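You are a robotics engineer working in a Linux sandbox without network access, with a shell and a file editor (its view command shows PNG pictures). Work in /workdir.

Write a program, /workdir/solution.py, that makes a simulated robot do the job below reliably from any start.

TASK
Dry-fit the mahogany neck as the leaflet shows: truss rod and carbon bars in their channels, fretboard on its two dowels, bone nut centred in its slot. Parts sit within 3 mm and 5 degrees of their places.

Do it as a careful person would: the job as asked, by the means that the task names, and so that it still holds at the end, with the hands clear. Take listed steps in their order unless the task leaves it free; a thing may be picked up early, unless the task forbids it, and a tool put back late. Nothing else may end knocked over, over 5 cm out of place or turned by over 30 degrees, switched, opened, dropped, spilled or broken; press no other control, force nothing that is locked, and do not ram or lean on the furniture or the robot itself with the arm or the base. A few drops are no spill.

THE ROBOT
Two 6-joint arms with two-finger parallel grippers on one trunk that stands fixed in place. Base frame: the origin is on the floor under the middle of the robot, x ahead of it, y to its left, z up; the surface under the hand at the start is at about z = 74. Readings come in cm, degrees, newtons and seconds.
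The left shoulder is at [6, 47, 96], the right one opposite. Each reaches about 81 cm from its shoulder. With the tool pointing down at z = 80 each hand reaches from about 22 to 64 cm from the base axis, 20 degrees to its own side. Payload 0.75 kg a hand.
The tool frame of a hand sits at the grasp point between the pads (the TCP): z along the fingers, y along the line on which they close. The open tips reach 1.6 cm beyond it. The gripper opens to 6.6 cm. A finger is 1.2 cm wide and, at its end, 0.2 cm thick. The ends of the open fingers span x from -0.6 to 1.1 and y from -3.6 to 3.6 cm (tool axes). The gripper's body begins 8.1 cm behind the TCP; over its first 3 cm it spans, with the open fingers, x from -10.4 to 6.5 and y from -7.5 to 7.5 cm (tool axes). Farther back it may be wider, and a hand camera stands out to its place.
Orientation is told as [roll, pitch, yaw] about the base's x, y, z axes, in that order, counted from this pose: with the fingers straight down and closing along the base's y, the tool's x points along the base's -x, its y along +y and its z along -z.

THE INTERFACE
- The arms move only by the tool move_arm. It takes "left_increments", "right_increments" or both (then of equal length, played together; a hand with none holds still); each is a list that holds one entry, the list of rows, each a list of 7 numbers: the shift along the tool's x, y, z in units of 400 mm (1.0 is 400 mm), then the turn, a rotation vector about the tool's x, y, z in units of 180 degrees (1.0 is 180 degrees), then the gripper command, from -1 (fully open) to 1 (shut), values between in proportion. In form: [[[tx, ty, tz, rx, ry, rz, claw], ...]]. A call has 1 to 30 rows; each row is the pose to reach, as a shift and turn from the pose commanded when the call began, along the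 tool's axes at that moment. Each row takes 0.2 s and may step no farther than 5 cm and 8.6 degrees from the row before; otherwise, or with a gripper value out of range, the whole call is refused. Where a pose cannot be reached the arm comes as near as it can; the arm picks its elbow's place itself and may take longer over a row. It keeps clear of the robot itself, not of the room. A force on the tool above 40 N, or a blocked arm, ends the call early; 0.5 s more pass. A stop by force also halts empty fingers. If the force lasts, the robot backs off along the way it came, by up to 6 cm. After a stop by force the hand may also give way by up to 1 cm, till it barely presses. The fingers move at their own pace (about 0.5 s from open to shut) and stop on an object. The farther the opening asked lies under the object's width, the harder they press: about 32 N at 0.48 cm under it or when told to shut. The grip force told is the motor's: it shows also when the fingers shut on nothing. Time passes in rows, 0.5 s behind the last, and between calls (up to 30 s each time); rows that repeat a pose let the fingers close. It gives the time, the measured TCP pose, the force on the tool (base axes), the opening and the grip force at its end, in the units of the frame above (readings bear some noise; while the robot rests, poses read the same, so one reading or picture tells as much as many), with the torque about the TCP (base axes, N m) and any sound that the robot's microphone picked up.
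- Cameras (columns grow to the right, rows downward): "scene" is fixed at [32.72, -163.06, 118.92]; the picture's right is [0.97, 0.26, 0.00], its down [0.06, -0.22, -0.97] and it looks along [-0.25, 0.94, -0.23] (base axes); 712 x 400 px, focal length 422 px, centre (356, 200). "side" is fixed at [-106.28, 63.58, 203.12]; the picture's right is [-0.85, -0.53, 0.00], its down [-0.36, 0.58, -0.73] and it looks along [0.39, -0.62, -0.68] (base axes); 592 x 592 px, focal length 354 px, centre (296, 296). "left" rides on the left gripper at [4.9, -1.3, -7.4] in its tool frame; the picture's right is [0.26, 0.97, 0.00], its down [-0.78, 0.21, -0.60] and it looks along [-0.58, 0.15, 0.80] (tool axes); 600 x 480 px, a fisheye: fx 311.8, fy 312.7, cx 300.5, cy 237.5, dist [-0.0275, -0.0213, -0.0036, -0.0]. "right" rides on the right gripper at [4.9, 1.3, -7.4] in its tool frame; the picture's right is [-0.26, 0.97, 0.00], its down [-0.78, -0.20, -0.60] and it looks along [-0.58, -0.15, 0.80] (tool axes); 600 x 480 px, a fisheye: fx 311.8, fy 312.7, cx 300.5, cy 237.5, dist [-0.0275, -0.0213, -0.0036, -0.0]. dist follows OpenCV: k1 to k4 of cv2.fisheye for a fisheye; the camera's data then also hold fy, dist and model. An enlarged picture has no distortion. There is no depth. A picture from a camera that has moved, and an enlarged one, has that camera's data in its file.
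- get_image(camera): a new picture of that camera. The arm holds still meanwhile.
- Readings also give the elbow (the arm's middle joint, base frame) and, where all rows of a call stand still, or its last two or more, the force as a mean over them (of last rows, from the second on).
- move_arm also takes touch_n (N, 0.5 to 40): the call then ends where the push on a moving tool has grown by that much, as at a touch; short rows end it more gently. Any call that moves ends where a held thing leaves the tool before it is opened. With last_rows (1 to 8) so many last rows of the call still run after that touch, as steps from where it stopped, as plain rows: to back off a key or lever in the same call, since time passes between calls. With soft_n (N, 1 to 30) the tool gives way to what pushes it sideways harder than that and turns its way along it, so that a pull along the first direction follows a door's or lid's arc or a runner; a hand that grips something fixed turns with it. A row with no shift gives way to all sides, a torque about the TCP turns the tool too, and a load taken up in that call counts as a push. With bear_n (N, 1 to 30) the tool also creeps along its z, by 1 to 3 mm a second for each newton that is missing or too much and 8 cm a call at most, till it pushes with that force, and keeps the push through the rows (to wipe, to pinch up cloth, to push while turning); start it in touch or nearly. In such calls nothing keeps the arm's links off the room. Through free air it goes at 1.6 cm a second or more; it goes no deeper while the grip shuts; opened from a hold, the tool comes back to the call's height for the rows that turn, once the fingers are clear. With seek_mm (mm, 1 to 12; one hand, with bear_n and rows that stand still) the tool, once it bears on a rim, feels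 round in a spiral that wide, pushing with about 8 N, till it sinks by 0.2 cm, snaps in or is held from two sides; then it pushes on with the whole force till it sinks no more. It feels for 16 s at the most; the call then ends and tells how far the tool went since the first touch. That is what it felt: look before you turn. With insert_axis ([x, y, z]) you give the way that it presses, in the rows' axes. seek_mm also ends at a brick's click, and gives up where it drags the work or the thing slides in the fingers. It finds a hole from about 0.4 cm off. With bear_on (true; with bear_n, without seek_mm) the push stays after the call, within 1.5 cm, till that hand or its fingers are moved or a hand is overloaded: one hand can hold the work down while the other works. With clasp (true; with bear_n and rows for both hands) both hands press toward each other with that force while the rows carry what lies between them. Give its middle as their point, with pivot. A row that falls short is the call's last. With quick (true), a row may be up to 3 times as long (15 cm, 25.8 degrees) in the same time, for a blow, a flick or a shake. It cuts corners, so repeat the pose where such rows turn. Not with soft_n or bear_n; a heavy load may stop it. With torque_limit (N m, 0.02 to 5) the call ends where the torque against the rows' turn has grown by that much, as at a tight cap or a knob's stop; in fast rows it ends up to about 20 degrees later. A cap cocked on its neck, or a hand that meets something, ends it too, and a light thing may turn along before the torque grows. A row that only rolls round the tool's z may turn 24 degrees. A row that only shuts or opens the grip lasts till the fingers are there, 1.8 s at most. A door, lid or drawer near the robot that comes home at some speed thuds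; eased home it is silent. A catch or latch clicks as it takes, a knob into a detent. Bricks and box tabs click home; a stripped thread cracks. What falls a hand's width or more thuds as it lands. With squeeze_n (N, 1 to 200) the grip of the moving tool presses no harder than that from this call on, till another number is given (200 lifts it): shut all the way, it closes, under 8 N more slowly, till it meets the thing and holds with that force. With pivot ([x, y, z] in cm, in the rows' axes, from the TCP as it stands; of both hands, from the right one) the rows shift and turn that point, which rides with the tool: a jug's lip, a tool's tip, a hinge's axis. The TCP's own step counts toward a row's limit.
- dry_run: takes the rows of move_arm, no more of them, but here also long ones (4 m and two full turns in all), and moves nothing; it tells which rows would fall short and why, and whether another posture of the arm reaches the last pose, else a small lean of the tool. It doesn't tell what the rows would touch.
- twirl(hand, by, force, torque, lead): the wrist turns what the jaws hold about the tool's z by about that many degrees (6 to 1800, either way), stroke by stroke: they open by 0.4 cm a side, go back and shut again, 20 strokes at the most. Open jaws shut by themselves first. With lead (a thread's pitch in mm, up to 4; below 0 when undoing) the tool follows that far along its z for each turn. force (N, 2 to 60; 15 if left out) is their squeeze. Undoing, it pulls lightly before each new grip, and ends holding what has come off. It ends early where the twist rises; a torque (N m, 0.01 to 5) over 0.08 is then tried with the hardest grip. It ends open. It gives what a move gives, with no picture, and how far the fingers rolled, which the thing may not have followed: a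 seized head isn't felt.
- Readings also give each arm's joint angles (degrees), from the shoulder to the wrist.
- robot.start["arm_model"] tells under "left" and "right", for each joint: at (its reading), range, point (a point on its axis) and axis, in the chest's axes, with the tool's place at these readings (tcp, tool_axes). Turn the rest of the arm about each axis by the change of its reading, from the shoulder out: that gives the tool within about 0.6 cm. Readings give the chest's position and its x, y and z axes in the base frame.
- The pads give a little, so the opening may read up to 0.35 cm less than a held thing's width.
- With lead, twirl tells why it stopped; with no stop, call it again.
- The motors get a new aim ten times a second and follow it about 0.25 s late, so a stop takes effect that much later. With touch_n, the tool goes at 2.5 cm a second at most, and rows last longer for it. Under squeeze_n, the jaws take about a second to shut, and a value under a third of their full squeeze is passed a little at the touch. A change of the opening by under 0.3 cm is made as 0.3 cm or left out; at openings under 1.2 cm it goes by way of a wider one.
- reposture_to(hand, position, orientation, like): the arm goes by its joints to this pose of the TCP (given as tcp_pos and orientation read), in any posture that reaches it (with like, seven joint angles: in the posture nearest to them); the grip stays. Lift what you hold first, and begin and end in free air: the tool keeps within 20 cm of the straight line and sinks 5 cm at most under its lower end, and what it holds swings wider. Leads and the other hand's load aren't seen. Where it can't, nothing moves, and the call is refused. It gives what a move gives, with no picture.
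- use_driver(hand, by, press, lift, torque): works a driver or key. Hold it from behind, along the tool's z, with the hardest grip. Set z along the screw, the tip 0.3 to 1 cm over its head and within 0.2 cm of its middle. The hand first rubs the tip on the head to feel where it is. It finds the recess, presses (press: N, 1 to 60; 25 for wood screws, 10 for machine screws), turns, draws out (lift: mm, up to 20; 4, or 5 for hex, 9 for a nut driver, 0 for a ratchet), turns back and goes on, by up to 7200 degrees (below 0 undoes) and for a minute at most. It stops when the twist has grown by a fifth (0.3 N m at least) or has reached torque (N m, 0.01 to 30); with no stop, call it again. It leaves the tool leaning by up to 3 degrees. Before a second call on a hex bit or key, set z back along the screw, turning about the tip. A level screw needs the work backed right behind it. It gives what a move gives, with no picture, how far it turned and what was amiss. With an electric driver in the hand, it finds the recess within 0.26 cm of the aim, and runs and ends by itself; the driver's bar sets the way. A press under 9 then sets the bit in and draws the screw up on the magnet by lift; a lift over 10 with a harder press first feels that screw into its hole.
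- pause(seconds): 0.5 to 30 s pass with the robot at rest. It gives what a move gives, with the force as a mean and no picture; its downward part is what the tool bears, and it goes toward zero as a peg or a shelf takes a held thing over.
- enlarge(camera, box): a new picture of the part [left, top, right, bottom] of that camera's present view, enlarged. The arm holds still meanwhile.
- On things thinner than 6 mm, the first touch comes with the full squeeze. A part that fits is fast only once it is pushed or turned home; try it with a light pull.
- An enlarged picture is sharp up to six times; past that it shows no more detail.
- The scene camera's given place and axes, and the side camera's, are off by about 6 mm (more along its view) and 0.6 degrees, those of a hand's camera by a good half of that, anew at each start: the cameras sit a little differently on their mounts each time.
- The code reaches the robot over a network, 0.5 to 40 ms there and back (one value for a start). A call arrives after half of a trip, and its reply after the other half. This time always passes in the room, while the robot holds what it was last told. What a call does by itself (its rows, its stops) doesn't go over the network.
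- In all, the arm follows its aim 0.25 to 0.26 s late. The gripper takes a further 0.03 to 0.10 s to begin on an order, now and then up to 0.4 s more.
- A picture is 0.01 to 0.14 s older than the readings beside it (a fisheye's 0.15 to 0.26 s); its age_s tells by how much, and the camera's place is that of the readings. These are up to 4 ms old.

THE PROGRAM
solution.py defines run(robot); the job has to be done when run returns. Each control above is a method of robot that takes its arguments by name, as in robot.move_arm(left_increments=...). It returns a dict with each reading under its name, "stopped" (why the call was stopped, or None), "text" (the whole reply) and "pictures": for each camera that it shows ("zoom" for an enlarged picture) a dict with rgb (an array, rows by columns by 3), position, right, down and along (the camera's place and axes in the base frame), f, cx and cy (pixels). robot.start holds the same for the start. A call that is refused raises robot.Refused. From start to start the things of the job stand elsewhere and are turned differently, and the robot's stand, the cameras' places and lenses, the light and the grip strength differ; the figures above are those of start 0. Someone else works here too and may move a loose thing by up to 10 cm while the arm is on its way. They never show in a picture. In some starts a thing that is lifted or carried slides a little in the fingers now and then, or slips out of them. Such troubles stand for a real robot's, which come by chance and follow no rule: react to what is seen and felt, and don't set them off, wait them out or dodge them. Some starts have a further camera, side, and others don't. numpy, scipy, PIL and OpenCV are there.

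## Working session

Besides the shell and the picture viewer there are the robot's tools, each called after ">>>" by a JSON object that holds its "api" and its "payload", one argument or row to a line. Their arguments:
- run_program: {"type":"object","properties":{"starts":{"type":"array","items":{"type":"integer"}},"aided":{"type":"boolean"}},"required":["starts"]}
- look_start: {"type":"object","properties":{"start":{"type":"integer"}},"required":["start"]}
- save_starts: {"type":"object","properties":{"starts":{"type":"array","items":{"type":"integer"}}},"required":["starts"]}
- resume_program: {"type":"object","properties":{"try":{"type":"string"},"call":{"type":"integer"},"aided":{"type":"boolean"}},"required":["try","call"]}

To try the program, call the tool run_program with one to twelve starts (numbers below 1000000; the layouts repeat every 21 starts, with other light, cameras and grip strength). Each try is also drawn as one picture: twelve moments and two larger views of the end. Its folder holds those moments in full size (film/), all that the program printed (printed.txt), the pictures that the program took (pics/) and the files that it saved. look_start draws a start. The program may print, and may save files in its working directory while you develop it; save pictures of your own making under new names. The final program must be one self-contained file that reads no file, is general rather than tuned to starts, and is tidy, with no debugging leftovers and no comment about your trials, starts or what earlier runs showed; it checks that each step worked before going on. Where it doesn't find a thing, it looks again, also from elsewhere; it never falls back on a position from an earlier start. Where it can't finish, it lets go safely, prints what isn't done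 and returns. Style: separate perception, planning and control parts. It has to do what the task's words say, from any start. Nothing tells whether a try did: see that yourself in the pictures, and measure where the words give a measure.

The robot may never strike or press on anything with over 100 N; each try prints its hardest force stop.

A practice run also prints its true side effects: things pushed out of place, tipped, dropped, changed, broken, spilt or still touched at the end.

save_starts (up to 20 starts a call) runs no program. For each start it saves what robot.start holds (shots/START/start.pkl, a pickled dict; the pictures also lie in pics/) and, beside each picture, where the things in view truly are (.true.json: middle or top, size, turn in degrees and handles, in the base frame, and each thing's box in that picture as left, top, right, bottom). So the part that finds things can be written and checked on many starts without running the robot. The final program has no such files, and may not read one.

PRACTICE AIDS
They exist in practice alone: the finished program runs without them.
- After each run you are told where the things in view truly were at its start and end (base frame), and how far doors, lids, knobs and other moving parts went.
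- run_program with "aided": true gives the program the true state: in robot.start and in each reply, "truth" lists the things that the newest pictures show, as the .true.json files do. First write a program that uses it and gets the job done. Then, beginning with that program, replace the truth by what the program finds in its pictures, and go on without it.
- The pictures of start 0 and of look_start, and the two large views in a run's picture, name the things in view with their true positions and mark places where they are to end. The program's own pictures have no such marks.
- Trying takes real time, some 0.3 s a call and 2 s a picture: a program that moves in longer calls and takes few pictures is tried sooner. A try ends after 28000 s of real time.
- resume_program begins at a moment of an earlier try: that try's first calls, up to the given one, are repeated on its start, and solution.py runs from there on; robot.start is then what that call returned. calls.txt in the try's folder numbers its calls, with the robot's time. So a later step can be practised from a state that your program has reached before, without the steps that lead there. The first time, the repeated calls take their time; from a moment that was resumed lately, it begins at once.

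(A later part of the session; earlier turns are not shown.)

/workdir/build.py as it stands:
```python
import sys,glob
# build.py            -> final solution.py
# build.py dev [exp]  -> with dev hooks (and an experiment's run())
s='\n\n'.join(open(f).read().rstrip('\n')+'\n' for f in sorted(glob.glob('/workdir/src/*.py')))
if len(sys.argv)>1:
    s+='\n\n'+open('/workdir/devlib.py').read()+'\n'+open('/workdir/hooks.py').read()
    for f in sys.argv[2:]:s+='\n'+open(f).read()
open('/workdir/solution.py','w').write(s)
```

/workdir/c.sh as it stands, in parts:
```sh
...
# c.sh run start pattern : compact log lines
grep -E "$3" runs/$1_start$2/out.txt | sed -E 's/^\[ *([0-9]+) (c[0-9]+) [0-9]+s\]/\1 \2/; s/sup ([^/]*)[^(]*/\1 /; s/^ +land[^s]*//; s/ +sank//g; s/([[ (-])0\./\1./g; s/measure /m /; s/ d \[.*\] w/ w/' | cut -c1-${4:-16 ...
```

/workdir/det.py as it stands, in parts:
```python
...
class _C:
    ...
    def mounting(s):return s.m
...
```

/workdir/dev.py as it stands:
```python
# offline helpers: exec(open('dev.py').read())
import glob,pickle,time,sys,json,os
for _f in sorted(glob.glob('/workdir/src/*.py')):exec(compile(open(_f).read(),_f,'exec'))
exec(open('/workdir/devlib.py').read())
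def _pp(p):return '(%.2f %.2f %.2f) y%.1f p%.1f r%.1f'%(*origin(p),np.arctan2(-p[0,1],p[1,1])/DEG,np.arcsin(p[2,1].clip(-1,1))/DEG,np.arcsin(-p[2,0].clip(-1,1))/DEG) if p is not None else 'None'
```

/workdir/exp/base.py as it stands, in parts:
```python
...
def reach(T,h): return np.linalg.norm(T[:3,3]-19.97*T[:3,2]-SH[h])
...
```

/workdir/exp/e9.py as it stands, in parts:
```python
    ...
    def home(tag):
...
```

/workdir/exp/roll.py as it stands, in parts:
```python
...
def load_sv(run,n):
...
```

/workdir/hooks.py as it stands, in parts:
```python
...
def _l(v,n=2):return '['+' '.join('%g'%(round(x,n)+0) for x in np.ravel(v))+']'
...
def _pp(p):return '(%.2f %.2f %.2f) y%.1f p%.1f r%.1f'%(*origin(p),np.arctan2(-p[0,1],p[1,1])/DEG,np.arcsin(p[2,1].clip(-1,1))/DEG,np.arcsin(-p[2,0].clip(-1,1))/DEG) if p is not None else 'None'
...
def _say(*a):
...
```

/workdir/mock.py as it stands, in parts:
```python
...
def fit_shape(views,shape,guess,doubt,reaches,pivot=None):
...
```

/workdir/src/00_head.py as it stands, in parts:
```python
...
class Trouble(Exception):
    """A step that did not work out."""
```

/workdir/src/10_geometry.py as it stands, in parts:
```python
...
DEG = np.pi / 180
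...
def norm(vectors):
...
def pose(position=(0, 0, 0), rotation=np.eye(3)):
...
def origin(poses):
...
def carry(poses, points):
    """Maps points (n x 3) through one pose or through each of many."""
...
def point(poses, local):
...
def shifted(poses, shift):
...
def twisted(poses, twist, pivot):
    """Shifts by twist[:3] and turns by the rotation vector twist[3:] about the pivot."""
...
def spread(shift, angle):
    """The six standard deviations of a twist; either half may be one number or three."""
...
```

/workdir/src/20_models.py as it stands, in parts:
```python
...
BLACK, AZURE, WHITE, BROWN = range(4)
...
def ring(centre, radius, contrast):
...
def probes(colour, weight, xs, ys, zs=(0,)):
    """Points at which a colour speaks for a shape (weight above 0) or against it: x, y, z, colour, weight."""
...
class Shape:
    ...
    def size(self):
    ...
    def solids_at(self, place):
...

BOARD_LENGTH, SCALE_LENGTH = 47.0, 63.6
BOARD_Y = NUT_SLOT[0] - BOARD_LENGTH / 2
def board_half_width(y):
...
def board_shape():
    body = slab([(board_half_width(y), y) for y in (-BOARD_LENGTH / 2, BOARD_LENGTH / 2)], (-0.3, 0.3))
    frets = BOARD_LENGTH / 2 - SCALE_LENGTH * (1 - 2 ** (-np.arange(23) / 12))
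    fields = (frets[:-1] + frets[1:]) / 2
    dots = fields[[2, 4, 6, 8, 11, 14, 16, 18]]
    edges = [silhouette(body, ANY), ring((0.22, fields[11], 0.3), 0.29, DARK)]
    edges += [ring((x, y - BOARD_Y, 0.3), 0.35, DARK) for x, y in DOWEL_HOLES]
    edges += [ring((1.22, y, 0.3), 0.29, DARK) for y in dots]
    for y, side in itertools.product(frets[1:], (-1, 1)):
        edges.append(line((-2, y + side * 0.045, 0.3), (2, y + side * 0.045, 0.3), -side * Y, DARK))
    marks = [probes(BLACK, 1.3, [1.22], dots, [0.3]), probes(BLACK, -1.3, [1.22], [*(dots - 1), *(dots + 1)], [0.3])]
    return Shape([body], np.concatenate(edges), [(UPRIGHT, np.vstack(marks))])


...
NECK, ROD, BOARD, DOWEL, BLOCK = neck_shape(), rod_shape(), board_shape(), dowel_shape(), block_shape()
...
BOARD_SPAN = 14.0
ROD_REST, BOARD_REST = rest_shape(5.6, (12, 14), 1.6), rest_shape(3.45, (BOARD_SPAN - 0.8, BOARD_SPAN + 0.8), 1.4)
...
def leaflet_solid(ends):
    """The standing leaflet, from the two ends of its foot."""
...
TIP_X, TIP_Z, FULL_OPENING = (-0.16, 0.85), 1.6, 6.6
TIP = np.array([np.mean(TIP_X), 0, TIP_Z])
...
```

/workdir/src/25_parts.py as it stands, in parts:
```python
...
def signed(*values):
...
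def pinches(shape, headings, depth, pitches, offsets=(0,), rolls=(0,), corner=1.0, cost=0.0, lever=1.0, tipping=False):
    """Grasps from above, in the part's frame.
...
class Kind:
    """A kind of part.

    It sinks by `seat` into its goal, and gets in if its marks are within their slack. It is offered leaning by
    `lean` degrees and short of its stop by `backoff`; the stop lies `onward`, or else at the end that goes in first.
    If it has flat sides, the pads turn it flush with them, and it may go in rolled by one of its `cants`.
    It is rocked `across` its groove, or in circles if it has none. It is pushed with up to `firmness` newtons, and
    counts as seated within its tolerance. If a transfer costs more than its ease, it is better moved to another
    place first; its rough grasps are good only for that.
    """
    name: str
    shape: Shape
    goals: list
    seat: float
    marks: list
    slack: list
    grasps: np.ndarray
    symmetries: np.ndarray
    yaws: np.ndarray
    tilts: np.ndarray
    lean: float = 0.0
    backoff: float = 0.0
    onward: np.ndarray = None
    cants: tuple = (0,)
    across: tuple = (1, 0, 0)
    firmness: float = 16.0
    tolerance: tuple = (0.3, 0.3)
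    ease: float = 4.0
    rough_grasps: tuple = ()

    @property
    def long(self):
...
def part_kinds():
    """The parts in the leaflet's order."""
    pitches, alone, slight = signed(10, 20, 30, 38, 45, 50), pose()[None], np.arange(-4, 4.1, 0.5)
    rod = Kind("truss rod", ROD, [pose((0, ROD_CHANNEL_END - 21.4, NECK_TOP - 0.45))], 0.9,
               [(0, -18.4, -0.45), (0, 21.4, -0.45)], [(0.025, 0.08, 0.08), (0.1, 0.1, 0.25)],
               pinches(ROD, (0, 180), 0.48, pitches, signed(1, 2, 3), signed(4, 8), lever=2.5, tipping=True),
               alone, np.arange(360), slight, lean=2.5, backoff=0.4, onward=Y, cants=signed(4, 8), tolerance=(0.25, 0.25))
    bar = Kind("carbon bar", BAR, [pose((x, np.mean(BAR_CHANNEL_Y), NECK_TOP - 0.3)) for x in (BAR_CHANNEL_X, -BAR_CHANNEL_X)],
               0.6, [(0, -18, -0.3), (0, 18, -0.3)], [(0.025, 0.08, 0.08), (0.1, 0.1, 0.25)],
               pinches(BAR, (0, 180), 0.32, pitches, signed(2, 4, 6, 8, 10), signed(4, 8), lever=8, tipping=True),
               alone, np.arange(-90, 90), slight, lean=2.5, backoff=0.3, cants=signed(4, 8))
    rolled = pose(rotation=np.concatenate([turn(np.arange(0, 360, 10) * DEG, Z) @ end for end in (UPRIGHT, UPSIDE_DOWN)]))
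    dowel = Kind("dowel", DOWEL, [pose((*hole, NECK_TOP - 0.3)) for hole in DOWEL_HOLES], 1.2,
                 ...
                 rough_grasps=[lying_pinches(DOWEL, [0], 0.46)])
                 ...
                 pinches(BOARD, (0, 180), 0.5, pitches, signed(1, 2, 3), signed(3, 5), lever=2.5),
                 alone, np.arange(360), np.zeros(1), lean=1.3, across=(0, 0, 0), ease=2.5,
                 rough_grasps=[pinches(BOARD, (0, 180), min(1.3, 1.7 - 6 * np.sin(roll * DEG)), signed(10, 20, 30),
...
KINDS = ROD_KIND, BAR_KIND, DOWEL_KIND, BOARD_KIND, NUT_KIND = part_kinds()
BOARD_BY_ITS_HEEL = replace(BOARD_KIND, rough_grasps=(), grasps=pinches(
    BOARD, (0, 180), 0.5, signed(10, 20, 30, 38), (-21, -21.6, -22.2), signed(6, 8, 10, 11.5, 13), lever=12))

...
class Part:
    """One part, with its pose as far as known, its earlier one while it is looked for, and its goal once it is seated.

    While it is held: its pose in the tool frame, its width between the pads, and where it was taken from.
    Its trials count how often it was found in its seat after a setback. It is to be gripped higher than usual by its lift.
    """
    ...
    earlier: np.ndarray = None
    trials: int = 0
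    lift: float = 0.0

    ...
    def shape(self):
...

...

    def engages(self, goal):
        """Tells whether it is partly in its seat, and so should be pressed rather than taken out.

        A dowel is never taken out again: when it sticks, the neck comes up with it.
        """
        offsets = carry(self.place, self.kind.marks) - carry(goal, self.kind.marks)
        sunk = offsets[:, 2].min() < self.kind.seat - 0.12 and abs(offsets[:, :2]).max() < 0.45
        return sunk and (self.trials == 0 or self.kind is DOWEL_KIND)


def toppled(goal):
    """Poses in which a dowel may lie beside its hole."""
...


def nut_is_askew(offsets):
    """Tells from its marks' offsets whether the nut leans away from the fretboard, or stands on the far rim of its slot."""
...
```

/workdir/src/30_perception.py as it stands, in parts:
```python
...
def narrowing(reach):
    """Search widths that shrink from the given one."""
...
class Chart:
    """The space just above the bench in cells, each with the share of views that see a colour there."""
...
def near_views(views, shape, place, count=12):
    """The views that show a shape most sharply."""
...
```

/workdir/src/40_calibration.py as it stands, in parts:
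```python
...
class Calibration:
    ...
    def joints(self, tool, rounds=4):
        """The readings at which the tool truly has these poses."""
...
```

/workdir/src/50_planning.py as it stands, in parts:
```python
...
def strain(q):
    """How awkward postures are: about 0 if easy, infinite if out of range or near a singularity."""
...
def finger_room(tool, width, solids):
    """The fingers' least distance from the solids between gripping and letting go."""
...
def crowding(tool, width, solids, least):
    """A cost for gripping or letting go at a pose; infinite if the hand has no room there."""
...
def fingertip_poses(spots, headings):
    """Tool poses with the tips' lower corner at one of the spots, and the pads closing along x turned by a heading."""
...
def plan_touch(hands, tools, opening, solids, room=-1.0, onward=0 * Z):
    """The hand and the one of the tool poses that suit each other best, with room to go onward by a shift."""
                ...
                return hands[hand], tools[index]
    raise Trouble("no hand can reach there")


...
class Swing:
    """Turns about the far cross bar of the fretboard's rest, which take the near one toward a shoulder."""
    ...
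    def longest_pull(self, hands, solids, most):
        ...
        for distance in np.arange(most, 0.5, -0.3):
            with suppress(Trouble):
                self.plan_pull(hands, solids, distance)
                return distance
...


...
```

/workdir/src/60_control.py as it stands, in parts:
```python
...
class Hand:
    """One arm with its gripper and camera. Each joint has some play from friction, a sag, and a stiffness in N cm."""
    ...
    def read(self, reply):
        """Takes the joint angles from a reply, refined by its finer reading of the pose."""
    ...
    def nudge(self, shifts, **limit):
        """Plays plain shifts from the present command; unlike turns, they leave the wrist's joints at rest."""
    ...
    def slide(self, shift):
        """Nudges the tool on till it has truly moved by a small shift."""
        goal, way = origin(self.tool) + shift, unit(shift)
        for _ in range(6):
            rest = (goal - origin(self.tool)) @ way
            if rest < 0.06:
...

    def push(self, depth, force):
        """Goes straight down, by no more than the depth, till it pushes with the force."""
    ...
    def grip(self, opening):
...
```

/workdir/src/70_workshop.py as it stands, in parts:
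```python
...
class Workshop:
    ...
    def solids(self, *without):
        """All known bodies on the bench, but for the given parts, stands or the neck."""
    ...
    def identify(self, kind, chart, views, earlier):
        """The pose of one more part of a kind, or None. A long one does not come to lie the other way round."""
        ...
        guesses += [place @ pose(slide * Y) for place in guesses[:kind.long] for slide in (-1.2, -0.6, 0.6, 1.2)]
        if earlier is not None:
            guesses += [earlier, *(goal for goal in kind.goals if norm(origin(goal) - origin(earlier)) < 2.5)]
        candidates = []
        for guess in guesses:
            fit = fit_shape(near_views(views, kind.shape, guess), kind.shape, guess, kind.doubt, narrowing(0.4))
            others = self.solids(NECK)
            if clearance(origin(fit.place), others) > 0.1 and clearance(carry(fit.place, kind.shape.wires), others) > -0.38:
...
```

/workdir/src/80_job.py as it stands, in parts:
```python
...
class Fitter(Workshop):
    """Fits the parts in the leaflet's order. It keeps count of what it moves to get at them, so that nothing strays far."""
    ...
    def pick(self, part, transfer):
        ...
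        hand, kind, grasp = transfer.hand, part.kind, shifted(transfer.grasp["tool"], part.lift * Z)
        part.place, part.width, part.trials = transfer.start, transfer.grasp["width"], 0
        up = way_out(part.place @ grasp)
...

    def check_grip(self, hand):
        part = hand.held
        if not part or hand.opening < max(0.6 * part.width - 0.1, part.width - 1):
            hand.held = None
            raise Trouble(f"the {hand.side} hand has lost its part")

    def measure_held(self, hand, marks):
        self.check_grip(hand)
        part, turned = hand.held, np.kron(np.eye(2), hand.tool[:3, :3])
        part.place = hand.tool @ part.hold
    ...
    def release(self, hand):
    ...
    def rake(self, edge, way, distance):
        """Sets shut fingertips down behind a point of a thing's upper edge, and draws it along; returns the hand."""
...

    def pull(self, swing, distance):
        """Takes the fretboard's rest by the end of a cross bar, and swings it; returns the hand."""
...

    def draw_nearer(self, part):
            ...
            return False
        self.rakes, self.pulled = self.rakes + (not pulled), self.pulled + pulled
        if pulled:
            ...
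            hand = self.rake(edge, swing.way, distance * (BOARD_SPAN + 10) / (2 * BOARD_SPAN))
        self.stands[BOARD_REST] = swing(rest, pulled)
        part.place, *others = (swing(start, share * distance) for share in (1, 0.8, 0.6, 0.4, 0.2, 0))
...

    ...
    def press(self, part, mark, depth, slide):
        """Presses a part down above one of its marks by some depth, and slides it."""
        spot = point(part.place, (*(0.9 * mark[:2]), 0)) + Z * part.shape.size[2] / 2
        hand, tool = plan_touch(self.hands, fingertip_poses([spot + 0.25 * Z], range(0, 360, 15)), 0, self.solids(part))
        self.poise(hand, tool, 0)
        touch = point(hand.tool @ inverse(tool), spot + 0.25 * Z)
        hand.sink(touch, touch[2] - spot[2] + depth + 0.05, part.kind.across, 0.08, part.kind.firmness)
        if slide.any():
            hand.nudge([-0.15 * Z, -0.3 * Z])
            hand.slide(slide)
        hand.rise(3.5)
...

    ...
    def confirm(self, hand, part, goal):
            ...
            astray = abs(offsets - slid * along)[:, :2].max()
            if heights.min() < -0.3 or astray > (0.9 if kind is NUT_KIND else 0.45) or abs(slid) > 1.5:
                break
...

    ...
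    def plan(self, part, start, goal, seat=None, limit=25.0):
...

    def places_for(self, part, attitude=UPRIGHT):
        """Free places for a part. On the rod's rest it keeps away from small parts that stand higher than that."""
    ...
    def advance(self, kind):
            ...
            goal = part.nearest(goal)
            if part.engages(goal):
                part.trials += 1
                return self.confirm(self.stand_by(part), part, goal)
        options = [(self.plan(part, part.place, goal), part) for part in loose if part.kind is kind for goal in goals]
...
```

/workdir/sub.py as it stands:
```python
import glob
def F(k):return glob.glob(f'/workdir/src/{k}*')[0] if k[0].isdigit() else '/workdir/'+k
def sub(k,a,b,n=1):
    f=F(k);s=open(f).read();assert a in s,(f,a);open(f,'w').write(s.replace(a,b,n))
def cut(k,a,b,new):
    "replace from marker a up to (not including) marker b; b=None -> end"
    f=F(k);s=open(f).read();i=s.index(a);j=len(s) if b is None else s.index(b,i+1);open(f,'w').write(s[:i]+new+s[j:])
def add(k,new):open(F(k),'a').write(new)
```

```bash
cd /workdir && grep -vE '^\s+land[^s]*$|  look|  cand|inspect|found' runs/042_start133/out.txt | sed -n '/plan dowel/,/Setback: no hand/p' | sed -E 's/^ +land[^s]*//' | cut -c1-220 | head -40
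```

```text
[222 c799 1814s] plan dowel right cost 0.4 tip [0 -0.17 0.33] z [0 -0.17 -0.98] y [1 0 0] q [33 40 89 -10 46 42] [3 54 56 -2 62 6] to (1.25 -29.21 2.80) y90.0
[226 c812 1829s] measure dowel sup 0.95/162 x 0.93/72 (-15.00 -6.30 1.09) y89.5 p0.0 r-0.1 d [-0.07 -0.01 0.01][0.5 -0.3 0.1] w 2.81 T[-14.8 -6.3 0.9] y105 t0
[227 c826 1842s] gripped 0.49 24N
[231 c838 1859s] measure dowel sup 0.97/79 x 0.95/40 (0.89 -28.83 4.47) y90.1 p-0.1 r-1.3 d [0.13 0.02 -0.07][0.5 -1 0.1] w 0.49 T[0.9 -28.9 4.5] y105 t3
[232 c838 1859s] room 1.14
[236 c850 1872s] measure dowel sup 0.96/81 x 0.95/40 (1.35 -29.08 4.98) y89.6 p0.5 r-0.3 d [-0.03 0 0.04][0.4 0.5 0] w 0.49 T[1.3 -29.1 4.9] y105 t1
[237 c859 1888s] hover [0.04 0.01 0.24] [0.04 0 0.24]
   sank 0N[0.05 0.04 -0.54]   sank 0N[0.12 0.04 -0.66]   sank 0N[0.14 0.05 -0.73]   sank 0N[0.15 0.06 -0.75]   sank 3N[0.15 0.06 -0.76]   sank 7N[0.15 0.04 -0.85]   sank 7N[0.15 0.06 -0.99]   sank 7N[0.14 0.09 -1.04]   s
[238 c870 1943s] inside 1.18
[242 c882 1957s] measure dowel sup 0.89/66 x 0.89/36 (1.29 -29.16 2.81) y90.4 p1.5 r1.1 d [0.04 0.05 0.01][-1.1 1.5 0.5] w 1.60 T[1.3 -29.1 2.8] y105 t3
[243 c882 1957s] OFFSETS [0.02 0.04 0.01] [0.07 0.07 0.01]
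[244 c882 1957s] plan dowel right cost 3.0 tip [0 -0.16 0.49] z [0 -0.77 -0.64] y [1 0 0] q [60 57 69 -71 37 102] [40 68 43 -20 23 27] to (1.25 13.15 2.80) y120.0
[248 c897 1976s] measure dowel sup 0.91/183 x 0.84/67 (-15.45 17.95 0.97) y106.1 p0.1 r-0.2 d [0.03 -0.01 0.02][0 -0.1 1.8] w 1.60 T[-15.4 17.9 0.9] y36 t0
[249 c906 1985s] gripped 0.00 19N
Setback: the right hand has lost its part.
[278 c1022 2137s] plan dowel right cost 2.4 tip [0 0.18 -0.38] z [0 -0.74 -0.67] y [1 0 0] q [56 57 69 -56 26 -94] [37 49 88 75 40 -112] to (-20.00 12.00 0.90) y180.0
[282 c1034 2150s] measure dowel sup 0.93/192 x 0.90/72 (-14.52 18.20 0.31) y-157.4 p82.5 r7.5 d [0.1 0.02 -0.03][0.7 1.4 -0.5] w 1.60 T[-14.5 18.2 0.3] y20 t90
[283 c1042 2158s] gripped 0.46 24N
[287 c1054 2176s] measure dowel sup 0.99/69 x 0.97/38 (-19.75 11.77 2.73) y179.4 p1.0 r0.4 d [-0.02 -0.01 0.05][-0.4 -0.1 0] w 0.49 T[-19.7 11.8 2.6] y259 t179
[288 c1061 2185s] plan dowel right cost 2.8 tip [0 -0.16 0.49] z [0 -0.77 -0.64] y [1 0 0] q [36 48 89 77 41 -114] [40 68 43 -20 23 27] to (1.25 13.15 2.80) y120.0
[292 c1073 2195s] measure dowel sup 1.00/212 x 1.00/72 (-20.01 12.11 1.01) y-179.2 p-0.3 r-0.1 d [-0.01 0.11 0.11][0.3 0.1 0.8] w 3.38 T[-19.7 11.8 2.6] y259 t179 old
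[293 c1081 2202s] gripped 0.49 24N
[297 c1093 2221s] measure dowel sup 0.90/99 x 0.88/40 (1.13 12.94 5.12) y119.9 p0.7 r0.8 d [0.05 0 0.01][-0.7 -0.3 0.1] w 0.49 T[1.2 13 5.1] y197 t178
[298 c1093 2221s] room 0.93
[302 c1106 2235s] measure dowel sup 0.88/106 x 0.80/40 (1.23 13.33 4.53) y119.7 p0.5 r0.2 d [0.05 0.02 -0.03][-0.2 -0.2 0] w 0.49 T[1.2 13.4 4.5] y197 t179
[303 c1109 2240s] hover [-0.01 -0.03 0.28] [0 -0.02 0.28]
   sank 0N[0.14 0.12 -0.65]   sank 0N[0.23 0.14 -0.7]   sank 3N[0.22 0.12 -0.79]   sank 3N[0.18 0.12 -0.87]   sank 3N[0.2 0.14 -0.96]   sank 3N[0.2 0.13 -0.97]   sank 7N[0.19 0.11 -1.01]   sank 12N[0.12 0.03 -1.19]
[304 c1119 2290s] inside 0.92
[308 c1131 2304s] measure dowel sup 0.97/106 x 1.00/36 (1.29 13.19 3.18) y118.8 p5.2 r-1.1 d [0.04 0.04 0.38][-1.6 5.1 -1.3] w 1.56 T[1.3 13.2 3.2] y195 t175
[309 c1131 2304s] OFFSETS [-0.04 0.01 0.39] [0.12 0.06 0.38]
sank 0N[0.09 0.14 -0.27]   sank 3N[0.12 0.2 -0.3]   sank 7N[0.13 0.25 -0.31]   sank 12N[0.11 0.25 -0.32]
[311 c1144 2339s] HALT right  [1.2, 2.6, 15.0] ['right hand out of reach, approached as far as the arm can'] tip [1.15 13.55 3.51]
   sank 19N[-0.46 0.16 -1.23]
[315 c1157 2353s] measure dowel sup 0.92/75 x 1.00/36 (1.27 13.22 2.84) y120.1 p0.4 r-2.0 d [0.02 0.07 0.04][1.5 1.3 0.1] w 2.01 T[1.3 13.2 2.8] y195 t177
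[316 c1157 2353s] OFFSETS [0 0.09 0.04] [0.04 0.05 0.04]
[319 c1171 2374s] measure fretboard sup 0.98/426 x 0.99/256 (10.35 -13.46 1.74) y-1.7 p0.1 r0.3 d [0 -0.17 0.02][0.2 -0.8 0.8] w 3.00 T[10.4 -13.4 1.7] y-2 t0
Setback: no hand can reach there.
```

```bash
cd /workdir && cat src/00_head.py | head -60; python3 - <<'EOF'
from sub import *
sub('50','''    raise Trouble("no hand can reach there")''','''    raise OutOfReach("no hand can reach there")''')
sub('50','''            with suppress(Trouble):
                self.plan_pull''','''            with suppress(OutOfReach):
                self.plan_pull''')
# rake at several places
sub('80','''    def pull(self, swing, distance):''','''    def rake_board(self, board, swing, distance):
        """Swings the fretboard on its rest by its far edge; returns the hand, or None if none can reach."""
        for y in np.sign(board[:3, 1] @ swing.along) * np.array([10, 16, 22]):
            edge = point(board, (-board_half_width(y) * np.sign(board[:3, 0] @ swing.way), y, 0.3))
            with suppress(OutOfReach):
                return self.rake(edge, swing.way, distance * (BOARD_SPAN + abs(y)) / (2 * BOARD_SPAN))
        return None

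    def pull(self, swing, distance):''')
cut('80','''        self.rakes, self.pulled = self.rakes + (not pulled)''','''        self.stands[BOARD_REST] = swing(rest, pulled)''','''        hand = self.pull(swing, distance) if pulled else self.rake_board(start, swing, distance)
        if not hand:
            return False
        self.rakes, self.pulled = self.rakes + (not pulled), self.pulled + pulled
''')
# lost part
sub('80','''    def check_grip(self, hand):
        part = hand.held
        if not part or hand.opening < max(0.6 * part.width - 0.1, part.width - 1):
            hand.held = None
''','''    def check_grip(self, hand):
        """Makes sure that the hand has its part. One that has twisted over between the pads is put down on the spot."""
        part = hand.held
        if not part or hand.opening < max(0.6 * part.width - 0.1, part.width - 1):
            if part and hand.opening > 0.2:
                hand.push(12, 8)
                self.release(hand)
            hand.held = None
''')
# engages
cut('25','''    def engages(self, goal):''','''def toppled''','''    def engages(self, goal):
        """Tells whether it is partly in its seat, where it may be pressed and slid home."""
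        offsets = carry(self.place, self.kind.marks) - carry(goal, self.kind.marks)
        return offsets[:, 2].min() < self.kind.seat - 0.12 and np.all(abs(offsets[:, :2]) < (0.45, 0.45 + self.kind.play))


''')
sub('25','''    Its trials count how often it was found in its seat after a setback. It is to be gripped higher than usual by its lift.''','''    It is stubborn if pressing did not bring it home. It is to be gripped higher than usual by its lift.''')
sub('25','    trials: int = 0','    stubborn: bool = False')
sub('80','part.place, part.width, part.trials = transfer.start, transfer.grasp["width"], 0','part.place, part.width, part.stubborn = transfer.start, transfer.grasp["width"], False')
sub('80','''            if part.engages(goal):
                part.trials += 1
''','''            if part.engages(goal) and not (part.stubborn and self.can_take_out(part, goal)):
                part.stubborn = True
''')
sub('80','''    def places_for(self''','''    def can_take_out(self, part, goal):
        """A dowel is never taken out of its seat again: when it sticks, the neck comes up with it."""
        return part.kind is not DOWEL_KIND and self.plan(part, part.place, goal).hand is not None

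    def places_for(self''')
sub('25','''    backoff: float = 0.0
''','''    backoff: float = 0.0
    play: float = 0.0
''')
sub('25','''the stop lies `onward`, or else at the end that goes in first.
''','''the stop lies `onward`, or else at the end that goes in first.
    If its groove is open at one end, it can lie in there as far from the stop as its `play`.
''')
sub('25','lean=2.5, backoff=0.4, onward=Y, cants=signed(4, 8), tolerance=(0.25, 0.25))','lean=2.5, backoff=0.4, play=4.0, onward=Y, cants=signed(4, 8),\n               tolerance=(0.25, 0.25))')
sub('80','or abs(slid) > 1.5:','or abs(slid) > 1.5 + kind.play:')
sub('80','''        spot = point(part.place, (*(0.9 * mark[:2]), 0)) + Z * part.shape.size[2] / 2
        hand, tool = plan_touch(self.hands, fingertip_poses([spot + 0.25 * Z], range(0, 360, 15)), 0, self.solids(part))''','''        spot = point(part.place, (*(0.9 * mark[:2]), 0)) + Z * part.shape.size[2] / 2
        tools = fingertip_poses([spot + 0.25 * Z], range(0, 360, 15))
        if part.kind.long and slide.any():
            tools = tools[(abs(tools[:, 2, 0]) > 0.3) | (abs(tools[:, 1, 0]) > 0.9)]
        hand, tool = plan_touch(self.hands, tools, 0, self.solids(part))''')
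sub('80','''            hand.nudge([-0.15 * Z, -0.3 * Z])
''','''            hand.nudge(np.outer(np.arange(1, 8 if part.kind.long else 3) * 0.15, -Z))
''')
sub('60','''        for _ in range(6):
            rest = (goal''','''        for _ in range(5 + int(norm(shift) / 0.2)):
            rest = (goal''')
# slanting board
sub('25','alone, np.arange(360), np.zeros(1), lean=1.3','alone, np.arange(360), slight, lean=1.3')
sub('70','''        if earlier is not None:
            guesses +=''','''        guesses += [rolled_board(place, roll) for place in guesses[:kind is BOARD_KIND] for roll in (-30, -15, 15, 30)]
        if earlier is not None:
            guesses +=''')
sub('70','''            fit = fit_shape(near_views(views, kind.shape, guess), kind.shape, guess, kind.doubt, narrowing(0.4))
''','''            near = near_views(views, kind.shape, guess)
            fit = fit_shape(near, kind.shape, guess, kind.doubt, narrowing(0.4))
            if kind is BOARD_KIND:
                slanting = fit_shape(near, BOARD, fit.place, spread(0.3, (4, 8, 1)), narrowing(0.4))
                fit = slanting if slanting.quality > fit.quality + 0.04 else fit
''')
sub('25','''def nut_is_askew''','''def rolled_board(place, roll):
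    """A pose of the fretboard, rolled by some degrees about its row of dots."""
    return twisted(place, np.r_[0 * Z, roll * DEG * place[:3, 1]], point(place, (DOTS_X, 0, 0.3)))


def nut_is_askew''')
sub('20','BOARD_LENGTH, SCALE_LENGTH = 47.0, 63.6','BOARD_LENGTH, SCALE_LENGTH, DOTS_X = 47.0, 63.6, 1.22')
sub('20','ring((1.22, y, 0.3)','ring((DOTS_X, y, 0.3)')
sub('20','probes(BLACK, 1.3, [1.22], dots, [0.3]), probes(BLACK, -1.3, [1.22],','probes(BLACK, 1.3, [DOTS_X], dots, [0.3]), probes(BLACK, -1.3, [DOTS_X],')
EOF
```

```text
"""Dry-fits a guitar neck: truss rod, two carbon bars, two dowels, fretboard and nut.

The parts of this file, in order: geometry, models, perception, calibration, planning, control, job.
Lengths are in cm and angles in radians. Poses are 4 x 4 matrices. Unless said otherwise they are in
the neck frame: origin on the bench under the middle of the neck, y from heel to head, z up.
"""
import itertools
from contextlib import suppress
from dataclasses import dataclass, replace, field
from functools import cached_property

import cv2
import numpy as np
from scipy.linalg import block_diag
from scipy.ndimage import gaussian_filter1d, map_coordinates, maximum_filter, uniform_filter1d
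from scipy.spatial import ConvexHull
from scipy.spatial.transform import Rotation
from scipy.stats import siegelslopes


class Trouble(Exception):
    """A step that did not work out."""
```

```bash
cd /workdir && cat > exp/drops.py <<'EOF'
# dev: let go of the rod / board on the way, to practise the recovery
_ST=int(os.getcwd().split('start')[-1])
_PLAN=json_plan=eval(open('/workdir/exp/drops.txt').read()).get(_ST,([],[]))
_Q={ROD_KIND:list(_PLAN[0]),BOARD_KIND:list(_PLAN[1])};_CNT=[0]
_send0=Hand.send
def _send(self,commands,claws=None,**limit):
    p=self.held
    if not p:
        if not self.partner.held:_CNT[0]=0
        return _send0(self,commands,claws,**limit)
    _CNT[0]+=1;q=_Q.get(p.kind)
    if q and claws is None and not limit and q[0][0]==_CNT[0]:
        _,share=q.pop(0);C=np.array(commands)
        if _CNT[0]==2:
            c=origin(C@p.hold)[:,:2];d=norm(c-c[0]);k=max(0,int(np.argmax(d>=share*d[-1]))-1)
        else:k=int(share*len(C))
        C=np.concatenate([C,[C[-1]]*4])[:k+4];o=float(np.clip(1-2*(p.width+.8)/FULL_OPENING,-1,1))
        _send0(self,list(C),[1.]*k+[o]*4);_say('DROP',p.kind.name,_CNT[0],share,'tip',_l(point(self.tool,TIP)))
        _send0(self,list(shifted(self.command,np.outer([.5,1,1.5,2],Z))),[o]*4);self.grip(0);self.stopped=True
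        raise Trouble('the held thing left the tool (injected)')
    return _send0(self,commands,claws,**limit)
Hand.send=_send
_seat0=Fitter.seat
def _seat(self,hand,goal):
    q=_Q.get(hand.held.kind)
    if q and q[0][0]=='short':goal=shifted(goal,-q.pop(0)[1]*Y)
    return _seat0(self,hand,goal)
Fitter.seat=_seat
Fitter.PATIENCE=9
EOF
cat > exp/drops.txt <<'EOF'
{154:([('short',.6)],[]),
175:([(4,.9)],[]),
148:([('short',1.5)],[(2,.5),(4,.9)]),
131:([(3,.5)],[(2,.25),(2,.6)]),
128:([(2,.5)],[(2,.7)]),
129:([(2,.85)],[(2,.4),(3,.5)]),
126:([(2,.7)],[(2,.6)]),
132:([(2,1.),(4,.3)],[(2,.45)]),
134:([('short',3.)],[(2,.7)]),
135:([(2,.93)],[(2,.3),(2,.8)]),
139:([(4,.4),(3,.2)],[(2,1.),(4,.3)]),
143:([(2,.3)],[(2,.85)])}
EOF
export OPENBLAS_NUM_THREADS=1; sed -i 's/^    """A step that did not work out."""/&\n\n\nclass OutOfReach(Trouble):\n    """A step that no hand can take."""/' src/00_head.py; tail -8 src/00_head.py;  timeout 300 python3 mock.py 7 quiet board cal=042_start112 2>&1 | cut -c1-230 | uniq | tail -12
```

```text
class Trouble(Exception):
    """A step that did not work out."""


class OutOfReach(Trouble):
    """A step that no hand can take."""
Setback: the fretboard is out of reach.
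[  7 c0 5s] plan fretboard NONE
[  8 c0 5s] plan fretboard NONE
Setback: the fretboard is out of reach.
[  9 c0 6s] plan fretboard NONE
[ 10 c0 6s] plan fretboard NONE
Setback: the fretboard is out of reach.
[ 11 c0 7s] plan fretboard NONE
[ 12 c0 7s] plan fretboard NONE
Setback: the fretboard is out of reach.
Not fitted: fretboard, nut.
MOCK 7 calls 34 pics 7 t 51 seated [1, 1, 1, 1, 1, 0, 0]
```

```bash
cd /workdir && export OPENBLAS_NUM_THREADS=1; cat > exp/l7.py <<'EOF'
_h0=Fitter.heave
def _heave(self,part):
    print('board',_pp(part.place),'rest',_pp(self.stands[BOARD_REST]),'heel',point(part.place,(0,-22,0)))
    h=self.hands[0];print('shoulder',point(h.calibration.mounting(),h.linkage.shoulder))
    for roll in(6,10,13,16,20,25):
        G=pinches(BOARD,(0,180),.5,signed(10,20,30,38),(-21,-22.2),(roll,-roll),lever=12)
        if not len(G):print(roll,'too wide');continue
        T=part.place@G['tool'];q=h.calibration.joints(T)/DEG;i=q[:,1].argmin()
        print(roll,len(G),q[i].round(1),'room %.2f'%finger_room(T[i],G['width'][i],self.solids(part)),T[i][:3,2])
    raise SystemExit
Fitter.heave=_heave
EOF
timeout 300 python3 mock.py 7 exp/l7.py quiet board cal=042_start112 2>&1 | cut -c1-230 | uniq | tail -12;  timeout 300 python3 mock.py 7 exp/l7.py quiet board  2>&1 | cut -c1-230 | uniq | tail -12
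```

```text
{'left': array([-0. , -0.2, -0. ,  4.8, -1.2, -0.6]), 'right': array([-0.4,  0.2, -0.7,  1.7, -2. , -4. ])}
PULL 3.1 right
RAKE 2.7 right
board (8.80 -13.07 1.70) y-8.7 p0.0 r-0.0 rest (10.35 -13.22 0.00) y-2.3 p0.0 r-0.0 heel [  5.45 -34.82   1.7 ]
shoulder [-57.77 -31.87  22.21]
6 72 [-2.6 77.7 11.9 -2.1 86.3 99.6] room -0.05 [ 0.1  -0.02 -0.99]
10 72 [-5.7 66.4 36.1  8.9 69.3 92.3] room -0.35 [ 0.2   0.15 -0.97]
13 72 [-5.7 62.7 44.4  9.5 61.8 90.7] room -0.40 [ 0.25  0.14 -0.96]
16 72 [-5.7 59.9 51.  10.2 55.2 89.2] room -0.38 [ 0.29  0.13 -0.95]
20 72 [ -2.1  57.1  57.5  -4.4  47.4 101.5] room -0.73 [ 0.34 -0.05 -0.94]
25 too wide
PULL 3.4 right
RAKE 1.9 right
board (9.11 -13.12 1.70) y-7.5 p0.0 r-0.0 rest (10.20 -13.22 0.00) y-3.0 p0.0 r-0.0 heel [  6.25 -34.93   1.7 ]
shoulder [-57.   -31.6   21.99]
6 72 [-2.2 78.2 11.2 -0.5 84.6 95.2] room -0.05 [ 0.1  -0.01 -0.99]
10 72 [ -5.9  67.8  33.4  10.4  68.9 -92.2] room -0.19 [ 0.19  0.15 -0.97]
13 72 [ -5.8  63.7  42.3  11.   61.1 -93.8] room -0.24 [ 0.24  0.14 -0.96]
16 72 [ -5.8  60.8  49.2  11.8  54.3 -95.3] room -0.33 [ 0.29  0.14 -0.95]
20 72 [-3.  57.8 56.3 -2.1 46.  95.7] room -0.73 [ 0.34 -0.04 -0.94]
25 too wide
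```

```bash
cd /workdir && export OPENBLAS_NUM_THREADS=1; cat > exp/l7.py <<'EOF'
_h0=Fitter.heave
def _heave(self,part):
    print('board',_pp(part.place),'rest',_pp(self.stands[BOARD_REST]),'heel',point(part.place,(0,-22,0)))
    h=self.hands[0];sw=Swing(self.stands[BOARD_REST],point(h.calibration.mounting(),h.linkage.shoulder));S=self.solids(part)
    for d in(.3,0,-.5,-1,-1.5):
      for dv in(0,.5):
        P=shifted(sw(part.place,d),dv*Y);o=[]
        for off in(-21.6,-22.2,-22.7,-23.1):
            G=pinches(BOARD,(0,180),.5,signed(10,20,30,38),(off,),signed(6,8,10,11.5,13),lever=12)
            T=P@G['tool'];q=h.calibration.joints(T);ok=np.isfinite(strain(q))
            r=[finger_room(t,w,S) for t,w in zip(T[ok],G['width'][ok])];c=[crowding(t,w,S,.06) for t,w in zip(T[ok],G['width'][ok])]
            o+=['%g: %d/%d room %.2f'%(off,np.isfinite(c).sum(),ok.sum(),max(r,default=-9))]
        print(d,dv,'heel u %.1f'%point(P,(0,-22,0))[0],*o,sep='  ')
    raise SystemExit
Fitter.heave=_heave
EOF
timeout 300 python3 mock.py 7 exp/l7.py quiet board cal=042_start112 2>&1 | cut -c1-230 | uniq | tail -11
```

```text
board (8.80 -13.07 1.70) y-8.7 p0.0 r-0.0 rest (10.35 -13.22 0.00) y-2.3 p0.0 r-0.0 heel [  5.45 -34.82   1.7 ]
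0.3  0  heel u 5.1  -21.6: 0/27 room -0.42  -22.2: 0/29 room -0.04  -22.7: 6/30 room 0.33  -23.1: 18/31 room 0.52
0.3  0.5  heel u 5.1  -21.6: 0/28 room -0.37  -22.2: 0/30 room -0.31  -22.7: 0/31 room -0.05  -23.1: 4/31 room 0.23
0  0  heel u 5.5  -21.6: 0/22 room -0.41  -22.2: 0/23 room -0.04  -22.7: 6/23 room 0.22  -23.1: 14/24 room 0.39
0  0.5  heel u 5.5  -21.6: 0/22 room -0.43  -22.2: 0/23 room -0.32  -22.7: 0/23 room -0.04  -23.1: 5/24 room 0.19
-0.5  0  heel u 6.1  -21.6: 0/10 room -0.38  -22.2: 0/10 room 0.01  -22.7: 3/10 room 0.22  -23.1: 3/10 room 0.22
-0.5  0.5  heel u 6.1  -21.6: 0/10 room -0.43  -22.2: 0/10 room -0.28  -22.7: 0/10 room 0.00  -23.1: 3/11 room 0.22
-1  0  heel u 6.7  -21.6: 0/0 room -9.00  -22.2: 0/0 room -9.00  -22.7: 0/1 room 0.06  -23.1: 0/1 room 0.05
-1  0.5  heel u 6.7  -21.6: 0/0 room -9.00  -22.2: 0/2 room -0.37  -22.7: 0/2 room 0.03  -23.1: 0/2 room 0.05
-1.5  0  heel u 7.4  -21.6: 0/0 room -9.00  -22.2: 0/0 room -9.00  -22.7: 0/0 room -9.00  -23.1: 0/0 room -9.00
-1.5  0.5  heel u 7.4  -21.6: 0/0 room -9.00  -22.2: 0/0 room -9.00  -22.7: 0/0 room -9.00  -23.1: 0/0 room -9.00
```

```bash
cd /workdir && export OPENBLAS_NUM_THREADS=1; python3 - <<'EOF'
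from sub import *
sub('25','(-21, -21.6, -22.2), signed(6, 8, 10, 11.5, 13), lever=12))','(-21.6, -22.2, -22.7, -23.1), signed(6, 8, 10, 11.5, 13), lever=8))')
EOF
timeout 300 python3 mock.py 7 quiet board cal=042_start112 2>&1 | cut -c1-230 | uniq | tail -12 & timeout 500 python3 mock.py 1 quiet 2>&1 | cut -c1-200 | tail -2; wait
cat > exp/idb.py <<'EOF'
exec(open('/workdir/exp/roll.py').read().split("if __name__")[0])
class W(Workshop):
    def __init__(s):
        s.parts=[Part(k) for k in KINDS for _ in k.goals];s.stands={};s.leaflet=leaflet_solid(np.array([(17,-35,0),(17,35,0)]))
    def solids(s,*wo):
        things=[(sh,p) for sh,p in((NECK,pose()),*s.stands.items()) if sh not in wo]+[(p.shape,p.place) for p in s.parts if p.place is not None and p not in wo]
        return [x for sh,p in things for x in sh.solids_at(p)]
    def note(s,k,*a):
        if k=='candidate':print('  cand %.2f q%.2f'%(a[1],a[2].quality),_pp(a[2].place))
for a in sys.argv[1:]:
    run,n=a.split(':');V,S=load_sv(run,int(n));w=W()
    for v in V:v.screens=NECK.solids[:3]
    c=Chart(V);t=time.time();print(a,_pp(w.identify(BOARD_KIND,c,V,None)),'%.0fs'%(time.time()-t))
EOF
python3 exp/idb.py 042_start110:2 042_start110:1 042_start115:1 039_start122:2
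```

```text
{'left': array([-0. , -0.2, -0. ,  4.8, -1.2, -0.6]), 'right': array([-0.4,  0.2, -0.7,  1.7, -2. , -4. ])}
PULL 3.1 right
RAKE 2.7 right
[  1 c0 2s] plan fretboard right cost 11.0 tip [0 -22.7 -0.71] z [0.17 0 -0.98] y [0.98 0 0.17] q [-3 67 35 -3 70 99] [0 35 94 -7 44 119] to (0.00 -12.07 3.85) y-22.0
[  2 c0 3s] plan fretboard right cost 1.5 tip [-0.01 0.47 -0.16] z [0.05 0.34 -0.94] y [1 0 0.05] q [15 53 59 16 56 121] [16 64 39 18 72 103] to (0.00 -8.54 3.40) y-0.0
[  3 c0 5s] plan nut left cost 8.0 tip [0.36 1.18 0.69] z [-0.18 -0.77 -0.62] y [0.96 0 -0.28] q [-52 42 105 82 46 -158] [-45 68 42 44 35 -87] to (0.00 15.28 3.40) y90.0
[  4 c0 5s] room 0.3
   sank 0N[-0.01 -0.01 -0.66]
[  5 c0 5s] inside 0.46
All parts are seated.
MOCK 7 calls 115 pics 82 t 243 seated [1, 1, 1, 1, 1, 1, 1]
All parts are seated.
MOCK 1 calls 355 pics 300 t 824 seated [1, 1, 1, 1, 1, 1, 1]
  cand 1.75 q0.90 (3.81 -7.18 3.12) y-14.5 p-3.4 r12.7
042_start110:2 (3.81 -7.18 3.12) y-14.5 p-3.4 r12.7 12s
  cand 1.88 q0.92 (11.47 -6.51 1.65) y-0.0 p0.0 r1.7
042_start110:1 (11.47 -6.51 1.65) y-0.0 p0.0 r1.7 11s
  cand 1.78 q0.86 (12.10 -4.68 1.62) y-1.4 p0.0 r1.5
042_start115:1 (12.10 -4.68 1.62) y-1.4 p0.0 r1.5 11s
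  cand 1.79 q0.88 (-1.62 -8.22 3.57) y0.3 p-0.1 r-7.2
039_start122:2 (-1.62 -8.22 3.57) y0.3 p-0.1 r-7.2 11s
```

```bash
cd /workdir && python3 build.py dev exp/drops.py && python3 -m py_compile solution.py && cp -r src src_bak_043
```

```text
(no output)
```

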